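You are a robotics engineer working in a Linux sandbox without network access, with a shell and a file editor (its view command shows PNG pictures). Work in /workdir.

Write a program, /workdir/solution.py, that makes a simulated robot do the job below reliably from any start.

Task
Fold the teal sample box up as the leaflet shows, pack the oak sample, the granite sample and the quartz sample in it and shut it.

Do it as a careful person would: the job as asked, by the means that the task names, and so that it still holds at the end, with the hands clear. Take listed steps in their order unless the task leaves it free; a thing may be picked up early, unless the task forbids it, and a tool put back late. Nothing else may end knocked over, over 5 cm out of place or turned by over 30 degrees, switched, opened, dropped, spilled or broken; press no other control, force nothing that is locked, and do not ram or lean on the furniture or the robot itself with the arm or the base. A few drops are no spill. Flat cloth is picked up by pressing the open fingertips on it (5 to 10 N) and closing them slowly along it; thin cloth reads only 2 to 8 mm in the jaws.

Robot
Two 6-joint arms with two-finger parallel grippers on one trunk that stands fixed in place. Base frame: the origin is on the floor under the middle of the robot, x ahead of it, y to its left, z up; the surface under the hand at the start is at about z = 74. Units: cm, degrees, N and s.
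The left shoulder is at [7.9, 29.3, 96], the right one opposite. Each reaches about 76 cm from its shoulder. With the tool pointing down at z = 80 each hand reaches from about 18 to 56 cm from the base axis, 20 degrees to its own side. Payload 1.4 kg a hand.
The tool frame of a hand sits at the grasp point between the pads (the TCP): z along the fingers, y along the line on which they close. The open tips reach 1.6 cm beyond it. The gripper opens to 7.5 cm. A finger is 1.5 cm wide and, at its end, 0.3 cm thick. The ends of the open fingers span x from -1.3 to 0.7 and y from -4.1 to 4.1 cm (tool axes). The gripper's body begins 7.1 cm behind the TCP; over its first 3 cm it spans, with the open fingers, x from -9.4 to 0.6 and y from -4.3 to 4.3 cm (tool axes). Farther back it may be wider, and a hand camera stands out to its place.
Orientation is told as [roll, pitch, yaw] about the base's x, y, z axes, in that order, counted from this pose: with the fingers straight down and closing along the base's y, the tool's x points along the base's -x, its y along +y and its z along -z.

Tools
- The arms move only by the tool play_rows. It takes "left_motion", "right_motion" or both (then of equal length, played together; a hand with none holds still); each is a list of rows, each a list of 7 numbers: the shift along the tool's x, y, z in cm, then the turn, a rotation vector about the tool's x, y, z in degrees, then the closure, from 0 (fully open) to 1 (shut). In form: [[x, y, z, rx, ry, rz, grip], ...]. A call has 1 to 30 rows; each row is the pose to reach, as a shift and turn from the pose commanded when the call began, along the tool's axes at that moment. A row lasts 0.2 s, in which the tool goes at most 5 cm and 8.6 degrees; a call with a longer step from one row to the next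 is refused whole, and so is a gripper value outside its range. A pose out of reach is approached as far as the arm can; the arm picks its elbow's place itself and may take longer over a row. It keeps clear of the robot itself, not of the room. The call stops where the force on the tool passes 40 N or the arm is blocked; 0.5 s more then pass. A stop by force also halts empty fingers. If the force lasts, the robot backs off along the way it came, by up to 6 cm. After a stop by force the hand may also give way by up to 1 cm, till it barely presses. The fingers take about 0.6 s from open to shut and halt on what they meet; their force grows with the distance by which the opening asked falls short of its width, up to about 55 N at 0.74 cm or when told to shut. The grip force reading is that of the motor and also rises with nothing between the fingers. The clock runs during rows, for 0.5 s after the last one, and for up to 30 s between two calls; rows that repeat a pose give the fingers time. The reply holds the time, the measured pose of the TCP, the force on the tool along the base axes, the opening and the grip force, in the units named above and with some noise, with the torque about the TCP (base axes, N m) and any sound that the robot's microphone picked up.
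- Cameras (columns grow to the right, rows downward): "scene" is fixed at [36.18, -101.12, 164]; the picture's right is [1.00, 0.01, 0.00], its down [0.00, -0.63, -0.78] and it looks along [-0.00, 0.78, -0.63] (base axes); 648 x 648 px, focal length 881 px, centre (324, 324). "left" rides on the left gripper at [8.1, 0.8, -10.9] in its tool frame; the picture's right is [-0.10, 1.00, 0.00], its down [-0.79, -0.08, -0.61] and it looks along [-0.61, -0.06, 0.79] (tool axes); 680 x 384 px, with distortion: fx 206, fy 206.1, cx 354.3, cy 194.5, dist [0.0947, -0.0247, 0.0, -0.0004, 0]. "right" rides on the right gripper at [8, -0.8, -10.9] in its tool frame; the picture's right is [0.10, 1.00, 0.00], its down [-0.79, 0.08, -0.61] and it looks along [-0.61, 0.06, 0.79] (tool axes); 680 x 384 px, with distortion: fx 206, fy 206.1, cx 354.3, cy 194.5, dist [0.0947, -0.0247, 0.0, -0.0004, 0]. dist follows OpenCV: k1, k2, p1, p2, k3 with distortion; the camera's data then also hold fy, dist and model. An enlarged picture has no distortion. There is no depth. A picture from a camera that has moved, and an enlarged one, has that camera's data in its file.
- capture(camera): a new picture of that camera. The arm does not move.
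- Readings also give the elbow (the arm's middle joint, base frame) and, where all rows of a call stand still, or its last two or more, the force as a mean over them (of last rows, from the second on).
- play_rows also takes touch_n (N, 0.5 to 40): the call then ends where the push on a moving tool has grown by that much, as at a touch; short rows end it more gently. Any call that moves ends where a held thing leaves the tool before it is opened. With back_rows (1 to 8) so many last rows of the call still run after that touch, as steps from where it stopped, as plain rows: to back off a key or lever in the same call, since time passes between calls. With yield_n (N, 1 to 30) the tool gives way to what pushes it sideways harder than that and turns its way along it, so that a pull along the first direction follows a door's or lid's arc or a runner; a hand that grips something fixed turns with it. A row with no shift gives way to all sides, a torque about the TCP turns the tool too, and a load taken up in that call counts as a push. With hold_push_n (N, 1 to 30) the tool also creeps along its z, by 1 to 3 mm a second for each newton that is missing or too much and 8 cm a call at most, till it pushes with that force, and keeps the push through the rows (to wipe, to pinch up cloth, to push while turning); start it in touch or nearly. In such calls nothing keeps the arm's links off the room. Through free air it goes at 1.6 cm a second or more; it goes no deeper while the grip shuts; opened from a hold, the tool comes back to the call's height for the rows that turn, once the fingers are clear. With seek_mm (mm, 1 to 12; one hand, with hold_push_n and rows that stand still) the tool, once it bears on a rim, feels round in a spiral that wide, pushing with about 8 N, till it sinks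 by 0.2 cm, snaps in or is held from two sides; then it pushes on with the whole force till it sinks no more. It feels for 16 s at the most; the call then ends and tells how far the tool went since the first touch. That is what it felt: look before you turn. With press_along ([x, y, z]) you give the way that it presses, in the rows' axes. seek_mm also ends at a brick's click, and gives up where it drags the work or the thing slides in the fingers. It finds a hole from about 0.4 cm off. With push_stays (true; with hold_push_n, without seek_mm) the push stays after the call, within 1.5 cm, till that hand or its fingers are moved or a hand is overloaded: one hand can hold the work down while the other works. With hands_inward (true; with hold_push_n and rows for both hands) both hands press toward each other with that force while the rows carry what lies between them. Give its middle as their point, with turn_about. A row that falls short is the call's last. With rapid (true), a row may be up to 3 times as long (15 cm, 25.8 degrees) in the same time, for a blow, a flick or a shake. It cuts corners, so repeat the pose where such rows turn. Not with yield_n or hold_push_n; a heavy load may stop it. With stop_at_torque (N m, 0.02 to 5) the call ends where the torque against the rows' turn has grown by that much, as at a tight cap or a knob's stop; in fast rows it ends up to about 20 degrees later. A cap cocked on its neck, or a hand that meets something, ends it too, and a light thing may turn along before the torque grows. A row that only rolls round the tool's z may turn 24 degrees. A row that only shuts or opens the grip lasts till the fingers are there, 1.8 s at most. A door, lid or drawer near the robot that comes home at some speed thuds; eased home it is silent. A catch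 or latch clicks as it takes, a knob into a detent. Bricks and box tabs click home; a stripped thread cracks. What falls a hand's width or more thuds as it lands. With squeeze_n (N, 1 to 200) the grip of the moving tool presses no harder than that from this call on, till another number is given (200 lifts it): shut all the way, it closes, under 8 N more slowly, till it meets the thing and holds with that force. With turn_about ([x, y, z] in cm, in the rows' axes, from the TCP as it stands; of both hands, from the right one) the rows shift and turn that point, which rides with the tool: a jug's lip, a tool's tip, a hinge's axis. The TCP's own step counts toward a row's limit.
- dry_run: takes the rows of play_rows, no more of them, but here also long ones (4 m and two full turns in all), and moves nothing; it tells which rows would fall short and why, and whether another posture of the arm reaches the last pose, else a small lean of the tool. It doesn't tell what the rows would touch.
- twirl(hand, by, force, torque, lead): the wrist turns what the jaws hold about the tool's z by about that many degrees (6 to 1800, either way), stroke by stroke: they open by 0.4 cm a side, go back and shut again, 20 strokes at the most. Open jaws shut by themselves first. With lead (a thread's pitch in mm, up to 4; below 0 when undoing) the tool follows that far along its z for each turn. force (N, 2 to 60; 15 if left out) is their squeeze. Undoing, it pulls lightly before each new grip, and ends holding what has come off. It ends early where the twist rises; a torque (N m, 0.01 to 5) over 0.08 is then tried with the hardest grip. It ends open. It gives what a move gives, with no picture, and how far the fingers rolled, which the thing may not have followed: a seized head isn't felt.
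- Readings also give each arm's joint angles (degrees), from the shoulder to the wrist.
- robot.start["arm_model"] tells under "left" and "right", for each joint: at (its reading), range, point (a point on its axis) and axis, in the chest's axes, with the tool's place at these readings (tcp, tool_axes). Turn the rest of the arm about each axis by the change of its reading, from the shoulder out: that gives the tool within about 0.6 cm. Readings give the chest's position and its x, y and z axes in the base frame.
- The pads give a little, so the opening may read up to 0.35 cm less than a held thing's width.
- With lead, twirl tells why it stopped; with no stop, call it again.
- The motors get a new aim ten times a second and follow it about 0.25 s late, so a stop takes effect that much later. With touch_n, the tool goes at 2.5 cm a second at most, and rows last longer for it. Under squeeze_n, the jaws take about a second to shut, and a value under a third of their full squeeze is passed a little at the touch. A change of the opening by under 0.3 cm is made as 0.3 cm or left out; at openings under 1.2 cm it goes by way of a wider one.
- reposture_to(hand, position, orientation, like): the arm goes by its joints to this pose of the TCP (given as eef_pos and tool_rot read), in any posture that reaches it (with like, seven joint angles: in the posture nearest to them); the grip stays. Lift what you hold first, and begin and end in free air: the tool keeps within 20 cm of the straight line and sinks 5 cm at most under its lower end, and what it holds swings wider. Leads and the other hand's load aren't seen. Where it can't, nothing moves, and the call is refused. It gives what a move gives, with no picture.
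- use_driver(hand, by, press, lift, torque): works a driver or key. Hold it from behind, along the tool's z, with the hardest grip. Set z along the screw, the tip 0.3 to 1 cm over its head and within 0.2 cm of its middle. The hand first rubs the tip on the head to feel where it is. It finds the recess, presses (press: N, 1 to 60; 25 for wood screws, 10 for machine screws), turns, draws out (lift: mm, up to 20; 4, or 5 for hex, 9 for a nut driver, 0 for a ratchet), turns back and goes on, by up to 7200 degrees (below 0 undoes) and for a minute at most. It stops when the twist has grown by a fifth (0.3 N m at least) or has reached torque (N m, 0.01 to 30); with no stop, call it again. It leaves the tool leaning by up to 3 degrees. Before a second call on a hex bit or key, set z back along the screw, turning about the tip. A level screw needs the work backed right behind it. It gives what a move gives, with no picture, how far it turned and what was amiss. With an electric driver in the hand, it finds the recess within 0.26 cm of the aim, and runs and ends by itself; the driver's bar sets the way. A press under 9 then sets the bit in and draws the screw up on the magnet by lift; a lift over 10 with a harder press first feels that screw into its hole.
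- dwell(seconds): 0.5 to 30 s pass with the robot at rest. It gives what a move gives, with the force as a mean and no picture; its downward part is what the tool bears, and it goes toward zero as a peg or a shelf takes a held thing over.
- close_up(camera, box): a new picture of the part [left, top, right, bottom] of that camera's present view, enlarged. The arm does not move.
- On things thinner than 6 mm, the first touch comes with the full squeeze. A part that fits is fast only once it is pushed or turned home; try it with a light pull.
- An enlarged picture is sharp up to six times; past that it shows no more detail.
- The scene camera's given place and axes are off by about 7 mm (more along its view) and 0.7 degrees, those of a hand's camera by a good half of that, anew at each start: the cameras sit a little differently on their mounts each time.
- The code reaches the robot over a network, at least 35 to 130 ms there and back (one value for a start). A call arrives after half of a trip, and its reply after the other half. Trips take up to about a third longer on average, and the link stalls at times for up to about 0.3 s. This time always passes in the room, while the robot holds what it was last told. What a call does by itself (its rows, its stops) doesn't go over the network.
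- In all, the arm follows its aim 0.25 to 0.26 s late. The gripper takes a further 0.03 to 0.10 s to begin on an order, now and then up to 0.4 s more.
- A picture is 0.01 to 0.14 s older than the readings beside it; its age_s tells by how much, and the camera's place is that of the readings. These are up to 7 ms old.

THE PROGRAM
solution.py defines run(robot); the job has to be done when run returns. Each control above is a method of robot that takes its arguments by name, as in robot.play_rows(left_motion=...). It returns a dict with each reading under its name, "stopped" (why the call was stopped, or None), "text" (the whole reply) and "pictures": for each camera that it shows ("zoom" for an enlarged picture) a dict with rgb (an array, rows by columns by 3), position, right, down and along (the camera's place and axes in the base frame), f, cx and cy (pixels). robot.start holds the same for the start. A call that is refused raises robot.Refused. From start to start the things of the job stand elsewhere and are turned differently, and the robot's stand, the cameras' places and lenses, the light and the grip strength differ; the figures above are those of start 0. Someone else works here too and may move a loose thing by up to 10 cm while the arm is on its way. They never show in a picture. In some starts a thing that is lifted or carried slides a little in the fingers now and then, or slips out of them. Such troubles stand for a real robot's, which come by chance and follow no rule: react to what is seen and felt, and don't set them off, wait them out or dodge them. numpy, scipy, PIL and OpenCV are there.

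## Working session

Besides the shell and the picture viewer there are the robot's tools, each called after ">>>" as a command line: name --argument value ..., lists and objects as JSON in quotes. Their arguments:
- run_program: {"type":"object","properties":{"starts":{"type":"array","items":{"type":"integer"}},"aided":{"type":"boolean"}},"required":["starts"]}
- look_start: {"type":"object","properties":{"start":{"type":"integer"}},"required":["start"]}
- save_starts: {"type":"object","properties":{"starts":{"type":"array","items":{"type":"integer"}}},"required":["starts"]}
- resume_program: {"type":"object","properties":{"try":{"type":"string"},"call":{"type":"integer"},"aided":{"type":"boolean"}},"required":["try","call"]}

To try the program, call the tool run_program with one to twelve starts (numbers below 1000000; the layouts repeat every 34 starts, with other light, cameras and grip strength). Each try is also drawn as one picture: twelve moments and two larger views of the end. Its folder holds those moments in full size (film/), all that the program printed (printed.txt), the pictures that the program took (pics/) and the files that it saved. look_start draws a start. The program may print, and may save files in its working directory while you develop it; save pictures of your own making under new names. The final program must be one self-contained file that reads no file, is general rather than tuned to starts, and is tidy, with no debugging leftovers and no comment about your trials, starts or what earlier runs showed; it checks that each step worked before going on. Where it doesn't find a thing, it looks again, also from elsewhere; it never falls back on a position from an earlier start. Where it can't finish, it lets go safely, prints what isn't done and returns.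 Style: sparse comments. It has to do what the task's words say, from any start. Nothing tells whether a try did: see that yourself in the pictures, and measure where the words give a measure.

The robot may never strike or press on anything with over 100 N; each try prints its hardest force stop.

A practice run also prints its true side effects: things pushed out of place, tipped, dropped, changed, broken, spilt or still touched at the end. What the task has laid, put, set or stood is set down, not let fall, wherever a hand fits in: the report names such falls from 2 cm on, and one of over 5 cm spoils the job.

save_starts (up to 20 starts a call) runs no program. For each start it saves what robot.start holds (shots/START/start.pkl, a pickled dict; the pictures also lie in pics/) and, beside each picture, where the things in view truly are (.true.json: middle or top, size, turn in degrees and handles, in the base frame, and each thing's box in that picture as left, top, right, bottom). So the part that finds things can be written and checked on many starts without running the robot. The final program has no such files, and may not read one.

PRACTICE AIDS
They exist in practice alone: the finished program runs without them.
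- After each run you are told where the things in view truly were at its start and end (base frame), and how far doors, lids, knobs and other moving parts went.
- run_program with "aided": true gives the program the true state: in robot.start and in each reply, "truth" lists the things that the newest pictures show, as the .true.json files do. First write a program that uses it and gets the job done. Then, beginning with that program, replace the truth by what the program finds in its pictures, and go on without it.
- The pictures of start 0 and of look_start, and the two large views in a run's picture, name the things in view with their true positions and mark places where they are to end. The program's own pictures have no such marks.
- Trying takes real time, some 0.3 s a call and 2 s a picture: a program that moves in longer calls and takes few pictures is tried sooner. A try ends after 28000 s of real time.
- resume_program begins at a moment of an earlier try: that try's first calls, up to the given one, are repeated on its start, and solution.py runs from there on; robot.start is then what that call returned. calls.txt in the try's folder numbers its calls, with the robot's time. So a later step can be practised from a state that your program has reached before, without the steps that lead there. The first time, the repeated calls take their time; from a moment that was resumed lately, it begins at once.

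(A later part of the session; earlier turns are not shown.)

View /workdir/scratch/m0.png

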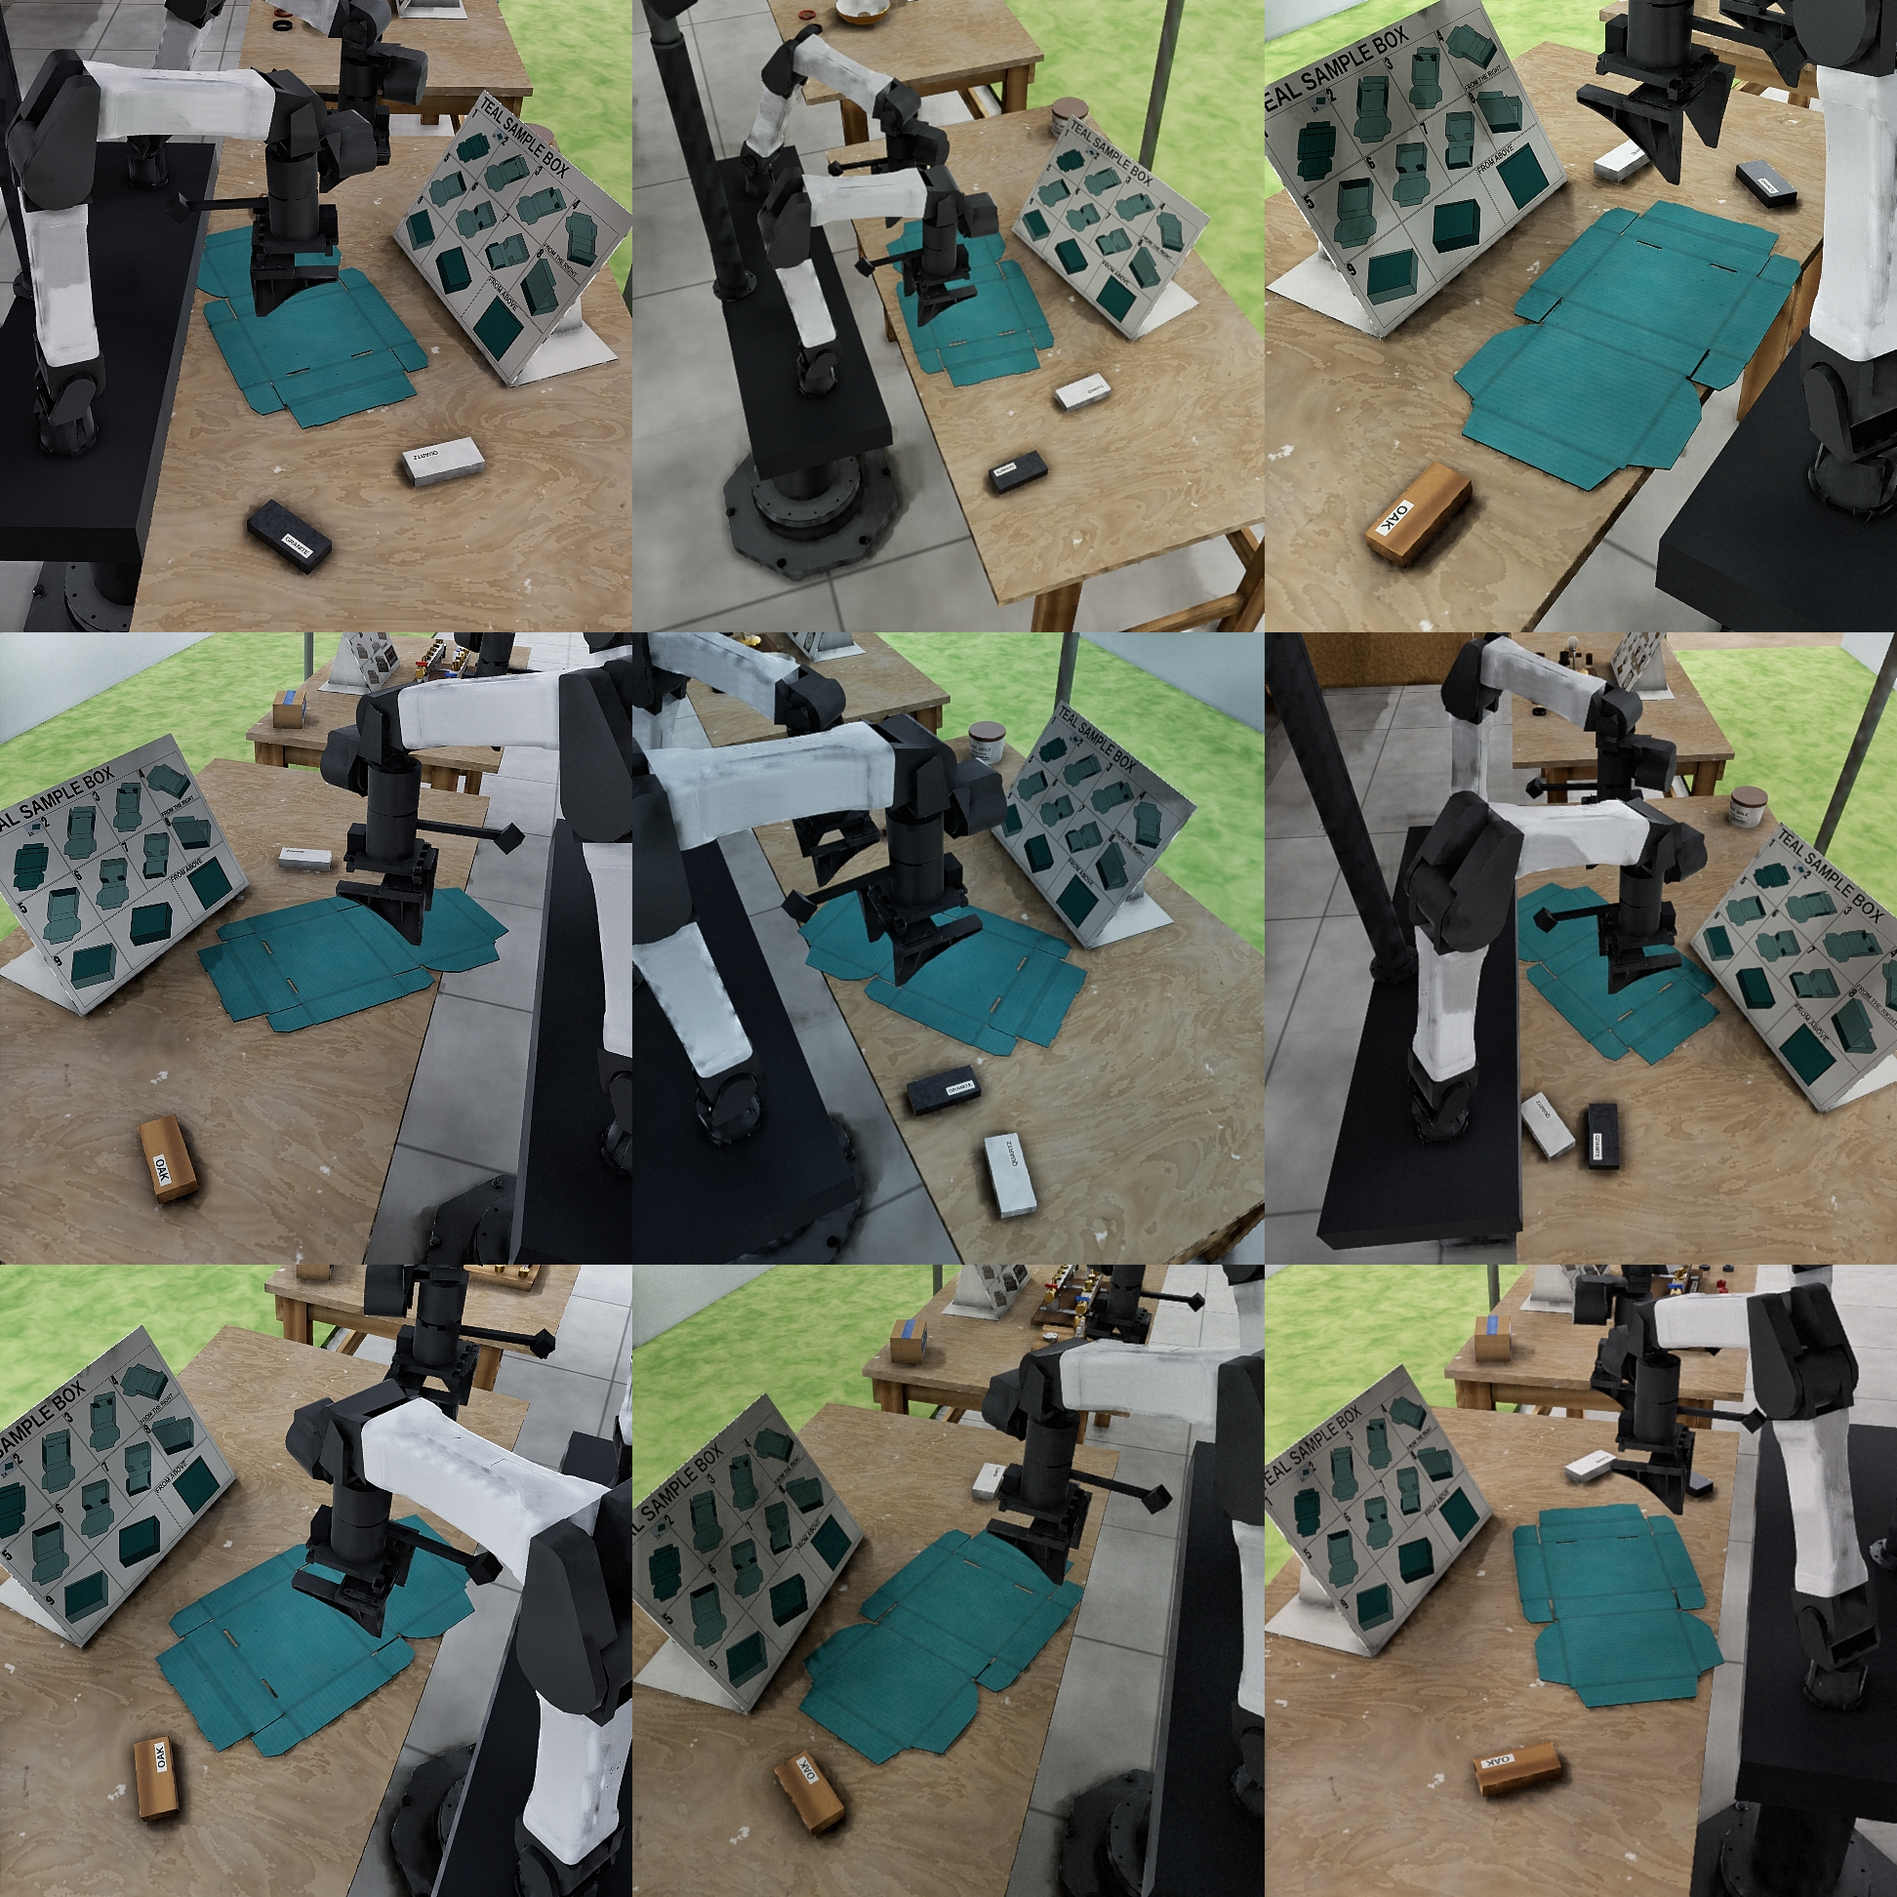

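```bash
cd /workdir; cat > solution.py <<'E'
import numpy as np, json
from PIL import Image
def run(robot):
    print(json.dumps(robot.start.get('truth'),indent=0)[:6000])
    print([m for m in dir(robot) if not m.startswith('_')])
    k=0
    for box in [[0,0,324,324],[0,50,130,180],[70,30,200,160],[140,0,270,130],[10,150,140,280],[90,110,220,240],[160,60,290,190],[40,220,170,350],[120,160,250,290],[200,110,330,240],[180,190,560,520],[330,190,560,420],[180,310,460,520]]:
        r=robot.close_up(camera='scene',box=box)
        z=r['pictures']['zoom']
        print(k,{a:(b if a!='rgb' else b.shape) for a,b in z.items()}, r['clock'])
        k+=1
    print(r['text'])
E
```

```text
(no output)
```

>>> run_program --starts '[2]' --aided true

```text
start 2: the program crashed; ended at 0 s after 1 calls; force stops 0; side effects: none; picture: runs/004_start2/film.png
truly, at the start (base frame, cm): teal sample box middle [38.0, 2.9, 74.1], turned 4.0 degrees; oak sample middle [39.7, 46.0, 75.0], turned 92.0 degrees; teal sample box inside top [37.9, 3.1, 74.3], turned 4.0 degrees; granite sample middle [36.8, -26.3, 75.0], turned 143.0 degrees; quartz sample middle [57.8, -21.0, 75.0], turned -96.0 degrees; teal sample box left front ear middle [26.6, -8.6, 74.1], turned to -0.0 degrees (shut 90.0, open 0.0); teal sample box left back ear middle [25.2, 12.6, 74.1], turned to 0.0 degrees (shut 90.0, open 0.0); teal sample box back wall middle [37.2, 13.5, 74.1], turned to -0.0 degrees (shut 90.0, open 0.0); teal sample box inner wall middle [39.1, -13.2, 74.1], turned to -0.0 degrees (shut 90.0, open 0.0); teal sample box wall top middle [38.9, -10.4, 74.1], turned to -0.0 degrees (shut 90.0, open 0.0); teal sample box front wall middle [38.7, -7.7, 74.1], turned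 to -0.0 degrees (shut 90.0, open 0.0); teal sample box left side middle [25.9, 2.1, 74.1], turned to 0.0 degrees (shut 90.0, open 0.0); teal sample box left lid wing middle [25.4, 23.2, 74.1], turned to 0.0 degrees (shut 90.0, open 0.0); teal sample box lid middle [36.5, 23.6, 74.1], turned to 0.0 degrees (shut 90.0, open 0.0); teal sample box right back ear middle [49.3, 14.3, 74.1], turned to 0.0 degrees (shut 90.0, open 0.0); teal sample box right lid wing middle [47.6, 24.7, 74.1], turned to 0.0 degrees (shut 90.0, open 0.0)
truly, at the end (base frame, cm): teal sample box middle [38.0, 2.9, 74.1], turned 4.0 degrees; oak sample middle [39.7, 46.0, 75.0], turned 92.0 degrees; teal sample box inside top [37.9, 3.1, 74.3], turned 4.0 degrees; granite sample middle [36.8, -26.3, 75.0], turned 143.0 degrees; quartz sample middle [57.8, -21.0, 75.0], turned -96.0 degrees; teal sample box left front ear middle [26.6, -8.6, 74.1], turned to -0.0 degrees (shut 90.0, open 0.0); teal sample box left back ear middle [25.2, 12.6, 74.1], turned to 0.0 degrees (shut 90.0, open 0.0); teal sample box back wall middle [37.2, 13.5, 74.1], turned to -0.0 degrees (shut 90.0, open 0.0); teal sample box inner wall middle [39.1, -13.2, 74.1], turned to -0.0 degrees (shut 90.0, open 0.0); teal sample box wall top middle [38.9, -10.4, 74.1], turned to -0.0 degrees (shut 90.0, open 0.0); teal sample box front wall middle [38.7, -7.7, 74.1], turned to -0.0 degrees (shut 90.0, open 0.0); teal sample box left side middle [25.9, 2.1, 74.1], turned to 0.0 degrees (shut 90.0, open 0.0); teal sample box left lid wing middle [25.4, 23.2, 74.1], turned to 0.0 degrees (shut 90.0, open 0.0); teal sample box lid middle [36.5, 23.6, 74.1], turned to 0.0 degrees (shut 90.0, open 0.0); teal sample box right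 back ear middle [49.3, 14.3, 74.1], turned to 0.0 degrees (shut 90.0, open 0.0); teal sample box right lid wing middle [47.6, 24.7, 74.1], turned to 0.0 degrees (shut 90.0, open 0.0)
truly, parts that move: teal sample box left front ear turns from 90 (shut) to 0 (open) degrees: -0 at the start, -0 to -0 on the way, -0 at the end; teal sample box left back ear turns from 90 (shut) to 0 (open) degrees: 0 at the start, 0 to 0 on the way, 0 at the end; teal sample box back wall turns from 90 (shut) to 0 (open) degrees: -0 at the start, -0 to -0 on the way, -0 at the end; teal sample box inner wall turns from 90 (shut) to 0 (open) degrees: -0 at the start, -0 to -0 on the way, -0 at the end; teal sample box wall top turns from 90 (shut) to 0 (open) degrees: -0 at the start, -0 to -0 on the way, -0 at the end; teal sample box front wall turns from 90 (shut) to 0 (open) degrees: -0 at the start, -0 to -0 on the way, -0 at the end; teal sample box left side turns from 90 (shut) to 0 (open) degrees: 0 at the start, 0 to 0 on the way, 0 at the end; teal sample box left lid wing turns from 90 (shut) to 0 (open) degrees: 0 at the start, 0 to 0 on the way, 0 at the end
,
74.1
]
],
"moves": "turns",
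"axis": [
1.0,
0.07,
0.0
],
"pivot": [
25.3,
9.9,
74.1
],
"now": 0.0,
"shut_open": [
90.0,
0.0
]
},
{
"name": "teal sample box back wall",
"centre": [
37.2,
13.5,
74.1
],
"moves": "turns",
"axis": [
1.0,
0.07,
0.0
],
"pivot": [
37.4,
11.1,
74.1
],
"now": -0.0,
"shut_open": [
90.0,
0.0
]
},
{
"name": "teal sample box inner wall",
"centre": [
39.1,
-13.2,
74.1
],
"handles": [
[
39.2,
-14.8,
74.1
]
],
"moves": "turns",
"axis": [
-1.0,
-0.07,
0.0
],
"pivot": [
38.9,
-10.8,
74.1
],
"now": -0.0,
"shut_open": [
90.0,
0.0
]
},
{
"name": "teal sample box wall top",
"centre": [
38.9,
-10.4,
74.1
],
"moves": "turns",
"axis": [
-1.0,
-0.07,
0.0
],
"pivot": [
38.9,
-10.1,
74.1
],
"now": -0.0,
"shut_open": [
90.0,
0.0
]
},
{
"name": "teal sample box front wall",
"centre": [
38.7,
-7.7,
74.1
],
"moves": "turns",
"axis": [
-1.0,
-0.07,
0.0
],
"pivot": [
38.5,
-5.2,
74.1
],
"now": -0.0,
"shut_open": [
90.0,
0.0
]
},
{
"name": "teal sample box left side",
"centre": [
25.9,
2.1,
74.1
],
"moves": "turns",
"axis": [
-0.07,
1.0,
0.0
],
"pivot": [
28.3,
2.3,
74.1
],
"now": 0.0,
"shut_open": [
90.0,
0.0
]
},
{
"name": "teal sample box left lid wing",
"centre": [
25.4,
23.2,
74.1
],
"handles": [
[
24.0,
24.2,
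74.1
]
],
"moves": "turns",
"axis": [
-0.07,
1.0,
0.0
],
"pivot": [
27.3,
23.0,
74.1
],
"now": 0.0,
"shut_open": [
90.0,
0.0
]
},
{
"name": "teal sample box lid",
"centre": [
36.5,
23.6,
74.1
],
"moves": "turns",
"axis": [
1.0,
0.07,
0.0
],
"pivot": [
37.1,
16.0,
74.1
],
"now": 0.0,
"shut_open": [
90.0,
0.0
]
},
{
"name": "teal sample box right back ear",
"centre": [
49.3,
14.3,
74.1
],
"handles": [
[
48.7,
16.4,
74.1
]
],
"moves": "turns",
"axis": [
1.0,
0.07,
0.0
],
"pivot": [
49.6,
11.6,
74.1
],
"now": 0.0,
"shut_open": [
90.0,
0.0
]
},
{
"name": "teal sample box right lid wing",
"centre": [
47.6,
24.7,
74.1
],
"handles": [
[
48.9,
25.9,
74.1
]
],
"moves": "turns",
"axis": [
0.07,
-1.0,
0.0
],
"pivot": [
45.7,
24.3,
74.1
],
"now": 0.0,
"shut_open": [
90.0,
0.0
]
}
]
['Refused', 'start']
Traceback (most recent call last):
  File "solution.py", line 10, in run
    print(k,{a:(b if a!='rgb' else b.shape) for a,b in z.items()}, r['clock'])
                                                                   ~^^^^^^^^^
KeyError: 'clock'
```

```bash
cd /workdir; cat > solution.py <<'E'
import numpy as np, json
def run(robot):
    k=0
    for box in [[0,0,324,324],[0,70,120,190],[70,30,190,150],[140,0,260,120],[10,160,130,280],[90,110,210,230],[170,50,290,170],[60,220,180,340],[130,160,250,280],[200,110,320,230],[180,190,560,520],[330,190,560,420],[180,310,460,520]]:
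        r=robot.close_up(camera='scene',box=box)
        z=r['pictures']['zoom']
        if k==0: print(list(r), r['text'])
        print(k,z['rgb'].shape,z['f'],z['cx'],z['cy'])
        k+=1
E
```

```text
(no output)
```

>>> run_program --starts '[2]'

```text
start 2: the program ran to its end; ended at 2 s after 13 calls; force stops 0; side effects: none; picture: runs/005_start2/film.png
truly, at the start (base frame, cm): teal sample box middle [38.0, 2.9, 74.1], turned 4.0 degrees; oak sample middle [39.7, 46.0, 75.0], turned 92.0 degrees; teal sample box inside top [37.9, 3.1, 74.3], turned 4.0 degrees; granite sample middle [36.8, -26.3, 75.0], turned 143.0 degrees; quartz sample middle [57.8, -21.0, 75.0], turned -96.0 degrees; teal sample box left front ear middle [26.6, -8.6, 74.1], turned to -0.0 degrees (shut 90.0, open 0.0); teal sample box left back ear middle [25.2, 12.6, 74.1], turned to 0.0 degrees (shut 90.0, open 0.0); teal sample box back wall middle [37.2, 13.5, 74.1], turned to -0.0 degrees (shut 90.0, open 0.0); teal sample box inner wall middle [39.1, -13.2, 74.1], turned to -0.0 degrees (shut 90.0, open 0.0); teal sample box wall top middle [38.9, -10.4, 74.1], turned to -0.0 degrees (shut 90.0, open 0.0); teal sample box front wall middle [38.7, -7.7, 74.1], turned to -0.0 degrees (shut 90.0, open 0.0); teal sample box left side middle [25.9, 2.1, 74.1], turned to 0.0 degrees (shut 90.0, open 0.0); teal sample box left lid wing middle [25.4, 23.2, 74.1], turned to 0.0 degrees (shut 90.0, open 0.0); teal sample box lid middle [36.5, 23.6, 74.1], turned to 0.0 degrees (shut 90.0, open 0.0); teal sample box right back ear middle [49.3, 14.3, 74.1], turned to 0.0 degrees (shut 90.0, open 0.0); teal sample box right lid wing middle [47.6, 24.7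, 74.1], turned to 0.0 degrees (shut 90.0, open 0.0)
truly, at the end (base frame, cm): teal sample box middle [38.0, 2.9, 74.1], turned 4.0 degrees; oak sample middle [39.7, 46.0, 75.0], turned 92.0 degrees; teal sample box inside top [37.9, 3.1, 74.3], turned 4.0 degrees; granite sample middle [36.8, -26.3, 75.0], turned 143.0 degrees; quartz sample middle [57.8, -21.0, 75.0], turned -96.0 degrees; teal sample box left front ear middle [26.6, -8.6, 74.1], turned to -0.0 degrees (shut 90.0, open 0.0); teal sample box left back ear middle [25.2, 12.6, 74.1], turned to 0.0 degrees (shut 90.0, open 0.0); teal sample box back wall middle [37.2, 13.5, 74.1], turned to -0.0 degrees (shut 90.0, open 0.0); teal sample box inner wall middle [39.1, -13.2, 74.1], turned to -0.0 degrees (shut 90.0, open 0.0); teal sample box wall top middle [38.9, -10.4, 74.1], turned to -0.0 degrees (shut 90.0, open 0.0); teal sample box front wall middle [38.7, -7.7, 74.1], turned to -0.0 degrees (shut 90.0, open 0.0); teal sample box left side middle [25.9, 2.1, 74.1], turned to 0.0 degrees (shut 90.0, open 0.0); teal sample box left lid wing middle [25.4, 23.2, 74.1], turned to 0.0 degrees (shut 90.0, open 0.0); teal sample box lid middle [36.5, 23.6, 74.1], turned to 0.0 degrees (shut 90.0, open 0.0); teal sample box right back ear middle [49.3, 14.3, 74.1], turned to 0.0 degrees (shut 90.0, open 0.0); teal sample box right lid wing middle [47.6, 24.7, 74.1], turned to 0.0 degrees (shut 90.0, open 0.0)
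truly, parts that move: teal sample box left front ear turns from 90 (shut) to 0 (open) degrees: -0 at the start, -0 to -0 on the way, -0 at the end; teal sample box left back ear turns from 90 (shut) to 0 (open) degrees: 0 at the start, 0 to 0 on the way, 0 at the end; teal sample box back wall turns from 90 (shut) to 0 (open) degrees: -0 at the start, -0 to -0 on the way, -0 at the end; teal sample box inner wall turns from 90 (shut) to 0 (open) degrees: -0 at the start, -0 to -0 on the way, -0 at the end; teal sample box wall top turns from 90 (shut) to 0 (open) degrees: -0 at the start, -0 to -0 on the way, -0 at the end; teal sample box front wall turns from 90 (shut) to 0 (open) degrees: -0 at the start, -0 to -0 on the way, -0 at the end; teal sample box left side turns from 90 (shut) to 0 (open) degrees: 0 at the start, 0 to 0 on the way, 0 at the end; teal sample box left lid wing turns from 90 (shut) to 0 (open) degrees: 0 at the start, 0 to 0 on the way, 0 at the end
['stopped', 'text', '2.00 times; it has an f, cx and cy of its own', 'pictures'] 2.00 times; it has an f, cx and cy of its own
0 (648, 648, 3) 1703.8 648.0 648.0
1 (648, 648, 3) 4600.3 1749.6 1371.6
2 (648, 648, 3) 4600.3 1371.6 1587.6
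3 (648, 648, 3) 4600.3 993.6 1749.6
4 (648, 648, 3) 4600.3 1695.6 885.6
5 (648, 648, 3) 4600.3 1263.6 1155.6
6 (648, 648, 3) 4600.3 831.6 1479.6
7 (648, 648, 3) 4600.3 1425.6 561.6
8 (648, 648, 3) 4600.3 1047.6 885.6
9 (648, 648, 3) 4600.3 669.6 1155.6
10 (648, 648, 3) 1452.7 245.6 271.1
11 (648, 648, 3) 2400.2 -16.9 377.5
12 (648, 648, 3) 1971.6 333.3 113.4
```

```bash
cd /workdir; ls -R runs/005_start2; python3 - <<'E'
from PIL import Image
import glob
fs=sorted(glob.glob('/workdir/runs/005_start2/pics/*zoom.png'))
print(fs)
W=Image.new('RGB',(648*3,648*3))
for i,f in enumerate(fs[1:10]): W.paste(Image.open(f),(648*(i%3),648*(i//3)))
W.save('/workdir/scratch/leaf.png')
E
```

```text
runs/005_start2:
calls.txt
film
film.png
pics
printed.txt
solution.py

runs/005_start2/film:
00_0s.png
01_0s.png
02_0s.png
03_0s.png
04_0s.png
05_0s.png
06_2s.png
07_2s.png
08_2s.png
09_2s.png
10_2s.png
11_2s.png

runs/005_start2/pics:
000_left.json
000_left.png
000_right.json
000_right.png
000_scene.json
000_scene.png
001_zoom.json
001_zoom.png
002_zoom.json
002_zoom.png
003_zoom.json
003_zoom.png
004_zoom.json
004_zoom.png
005_zoom.json
005_zoom.png
006_zoom.json
006_zoom.png
007_zoom.json
007_zoom.png
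008_zoom.json
008_zoom.png
009_zoom.json
009_zoom.png
010_zoom.json
010_zoom.png
011_zoom.json
011_zoom.png
012_zoom.json
012_zoom.png
013_zoom.json
013_zoom.png
['/workdir/runs/005_start2/pics/001_zoom.png', '/workdir/runs/005_start2/pics/002_zoom.png', '/workdir/runs/005_start2/pics/003_zoom.png', '/workdir/runs/005_start2/pics/004_zoom.png', '/workdir/runs/005_start2/pics/005_zoom.png', '/workdir/runs/005_start2/pics/006_zoom.png', '/workdir/runs/005_start2/pics/007_zoom.png', '/workdir/runs/005_start2/pics/008_zoom.png', '/workdir/runs/005_start2/pics/009_zoom.png', '/workdir/runs/005_start2/pics/010_zoom.png', '/workdir/runs/005_start2/pics/011_zoom.png', '/workdir/runs/005_start2/pics/012_zoom.png', '/workdir/runs/005_start2/pics/013_zoom.png']
```

View /workdir/scratch/leaf.png

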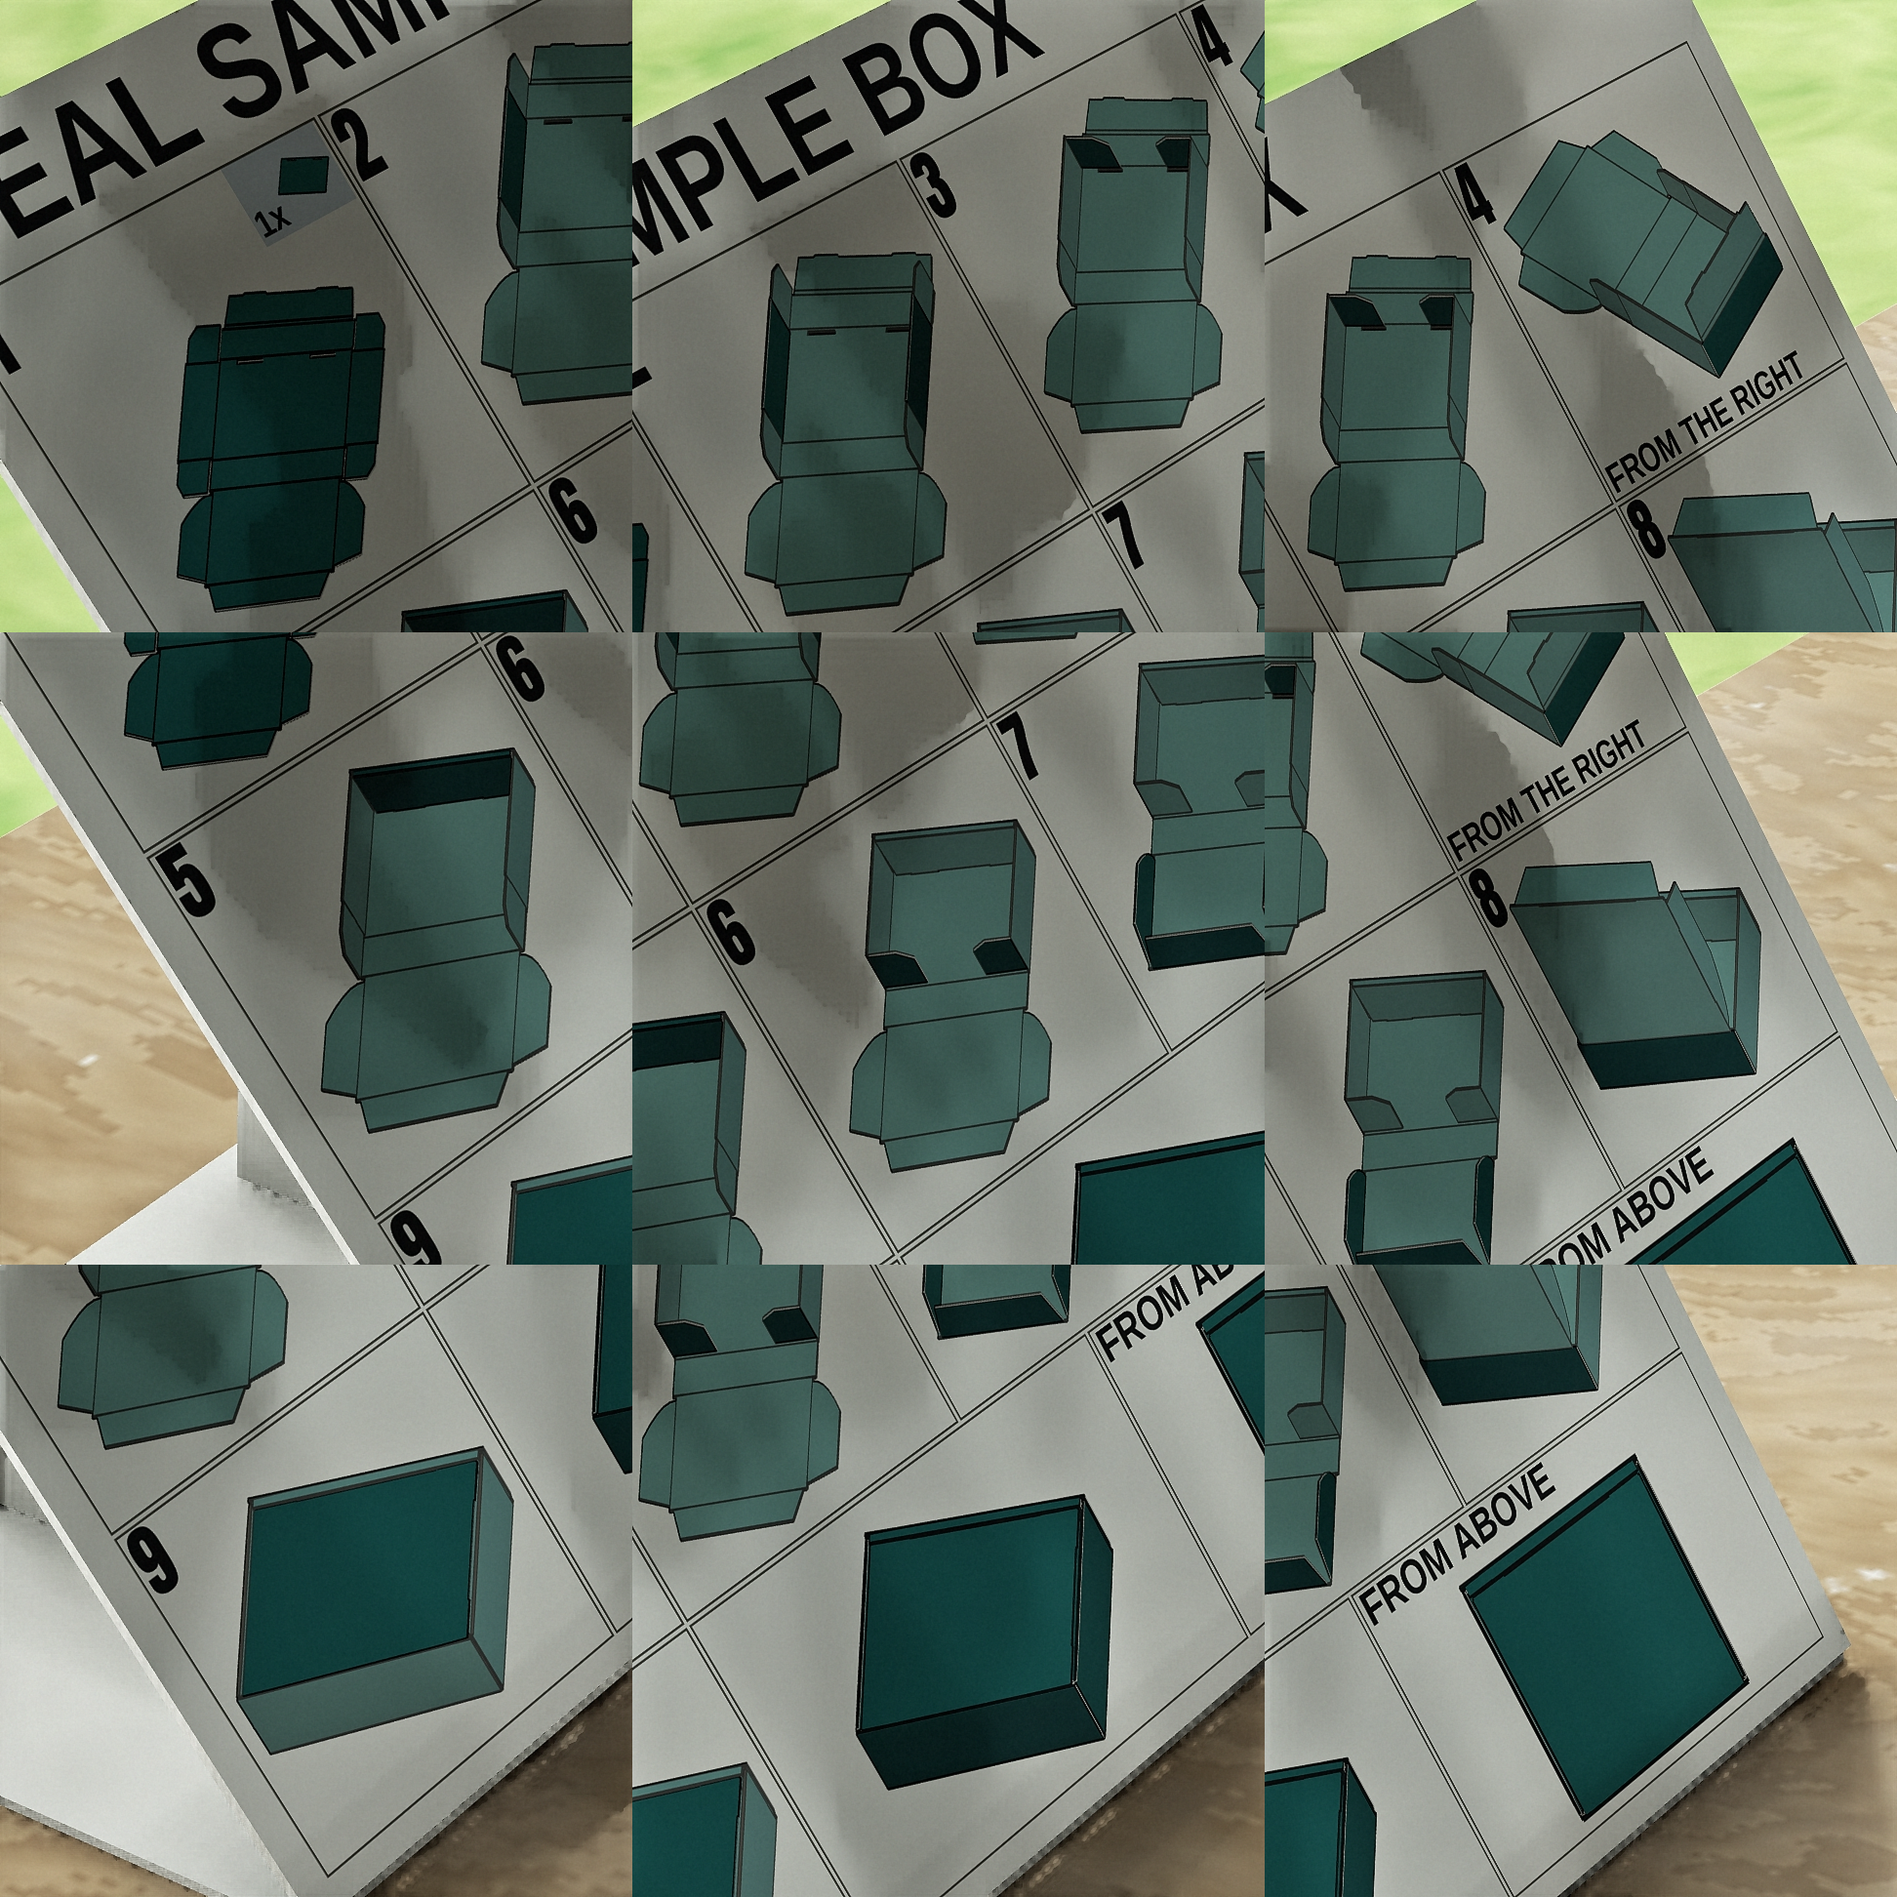

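```bash
cd /workdir; python3 - <<'E'
from PIL import Image
import glob
fs=sorted(glob.glob('/workdir/runs/005_start2/pics/*zoom.png'))
W=Image.new('RGB',(648*3,648))
for i,f in enumerate(fs[10:13]): W.paste(Image.open(f),(648*(i%3),648*(i//3)))
W.save('/workdir/scratch/blank.png')
E
cat > tools/rel.py <<'E'
import json,numpy as np,collections
acc=collections.defaultdict(list)
for s in range(34):
    T={}
    for c in ['scene','left','right']:
        for t in json.load(open(f'shots/{s}/pics/000_{c}.true.json'))['things']:
            T[t['name']]=t
    b=T['teal sample box']
    c=np.array(b['centre'])
    # refine yaw from farthest parts
    num=0j
    for n,y in [('lid flap',30.4),('lid',20.7),('inner wall',-16.1),('wall top',-13.4),('front wall',-10.6),('back wall',10.6)]:
        t=T.get('teal sample box '+n)
        if t: 
            d=np.array(t['centre'])-c; num+=(d[0]+1j*d[1])*y
    yaw=np.angle(num)-np.pi/2
    R=np.array([[np.cos(yaw),np.sin(yaw),0],[-np.sin(yaw),np.cos(yaw),0],[0,0,1]])
    for n,t in T.items():
        if 'teal' in n:
            for k in ['centre','pivot','top']:
                if k in t: acc[n,k].append(R@(np.array(t[k])-c))
            if 'axis' in t: acc[n,'axis'].append(R@np.array(t['axis']))
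            if 'handles' in t: acc[n,'h'].append(R@(np.array(t['handles'][0])-c))
for k in sorted(acc): print(k,len(acc[k]),np.mean(acc[k],0).round(2),np.std(acc[k],0).round(2)[:2])
E
python3 tools/rel.py
```

```text
('teal sample box', 'centre') 34 [0. 0. 0.] [0. 0.]
('teal sample box back wall', 'axis') 34 [1. 0. 0.] [0. 0.]
('teal sample box back wall', 'centre') 34 [-0.   10.63  0.  ] [0.04 0.04]
('teal sample box back wall', 'pivot') 34 [-0.01  8.15  0.  ] [0.04 0.05]
('teal sample box front wall', 'axis') 33 [-1. -0.  0.] [0. 0.]
('teal sample box front wall', 'centre') 33 [-1.000e-02 -1.064e+01  0.000e+00] [0.05 0.04]
('teal sample box front wall', 'pivot') 33 [-0.   -8.16  0.  ] [0.05 0.04]
('teal sample box inner wall', 'axis') 28 [-1. -0.  0.] [0. 0.]
('teal sample box inner wall', 'centre') 28 [ -0.02 -16.16   0.  ] [0.04 0.04]
('teal sample box inner wall', 'h') 28 [-1.000e-02 -1.778e+01  0.000e+00] [0.05 0.04]
('teal sample box inner wall', 'pivot') 28 [ -0.   -13.75   0.  ] [0.05 0.03]
('teal sample box inside', 'top') 34 [-0.    0.17  0.2 ] [0.05 0.04]
('teal sample box left back ear', 'axis') 29 [ 1. -0.  0.] [0. 0.]
('teal sample box left back ear', 'centre') 29 [-12.09  10.57   0.  ] [0.04 0.04]
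('teal sample box left back ear', 'h') 29 [-11.12  12.66   0.  ] [0.04 0.04]
('teal sample box left back ear', 'pivot') 29 [-12.18   7.82   0.  ] [0.04 0.05]
('teal sample box left front ear', 'axis') 26 [-1.  0.  0.] [0. 0.]
('teal sample box left front ear', 'centre') 26 [-12.1  -10.74   0.  ] [0.05 0.05]
('teal sample box left front ear', 'h') 26 [-11.11 -13.02   0.  ] [0.04 0.05]
('teal sample box left front ear', 'pivot') 26 [-12.18  -7.81   0.  ] [0.04 0.04]
('teal sample box left lid wing', 'axis') 28 [0. 1. 0.] [0. 0.]
('teal sample box left lid wing', 'centre') 28 [-11.1   21.04   0.  ] [0.03 0.05]
('teal sample box left lid wing', 'h') 28 [-12.5   22.17   0.  ] [0.03 0.04]
('teal sample box left lid wing', 'pivot') 28 [-9.22 20.74  0.  ] [0.04 0.05]
('teal sample box left side', 'axis') 26 [0. 1. 0.] [0. 0.]
('teal sample box left side', 'centre') 26 [-12.12  -0.     0.  ] [0.05 0.04]
('teal sample box left side', 'pivot') 26 [-9.64 -0.    0.  ] [0.03 0.05]
('teal sample box lid', 'axis') 32 [1. 0. 0.] [0. 0.]
('teal sample box lid', 'centre') 32 [-1.000e-02  2.072e+01  0.000e+00] [0.03 0.04]
('teal sample box lid', 'pivot') 32 [-0.02 13.06  0.  ] [0.03 0.05]
('teal sample box lid flap', 'axis') 24 [1. 0. 0.] [0. 0.]
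('teal sample box lid flap', 'centre') 24 [-1.000e-02  3.037e+01  0.000e+00] [0.03 0.03]
('teal sample box lid flap', 'h') 24 [-1.000e-02  3.166e+01  0.000e+00] [0.04 0.04]
('teal sample box lid flap', 'pivot') 24 [-1.000e-02  2.835e+01  0.000e+00] [0.03 0.05]
('teal sample box right back ear', 'axis') 26 [ 1. -0.  0.] [0. 0.]
('teal sample box right back ear', 'centre') 26 [12.09 10.57  0.  ] [0.04 0.04]
('teal sample box right back ear', 'h') 26 [11.67 12.66  0.  ] [0.04 0.05]
('teal sample box right back ear', 'pivot') 26 [12.18  7.81  0.  ] [0.03 0.05]
('teal sample box right front ear', 'axis') 15 [-1.  0.  0.] [0. 0.]
('teal sample box right front ear', 'centre') 15 [ 12.1  -10.75   0.  ] [0.05 0.04]
('teal sample box right front ear', 'h') 15 [ 11.69 -13.02   0.  ] [0.05 0.05]
('teal sample box right front ear', 'pivot') 15 [12.17 -7.82  0.  ] [0.04 0.05]
('teal sample box right lid wing', 'axis') 24 [ 0. -1.  0.] [0. 0.]
('teal sample box right lid wing', 'centre') 24 [11.09 21.04  0.  ] [0.04 0.04]
('teal sample box right lid wing', 'h') 24 [12.51 22.17  0.  ] [0.03 0.05]
('teal sample box right lid wing', 'pivot') 24 [ 9.2  20.73  0.  ] [0.04 0.04]
('teal sample box right side', 'axis') 14 [ 0. -1.  0.] [0. 0.]
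('teal sample box right side', 'centre') 14 [ 1.213e+01 -1.000e-02  0.000e+00] [0.04 0.05]
('teal sample box right side', 'pivot') 14 [ 9.66 -0.02  0.  ] [0.03 0.05]
('teal sample box wall top', 'axis') 32 [-1. -0.  0.] [0. 0.]
('teal sample box wall top', 'centre') 32 [ -0.   -13.42   0.  ] [0.04 0.04]
('teal sample box wall top', 'pivot') 32 [  0.   -13.07   0.  ] [0.05 0.04]
```

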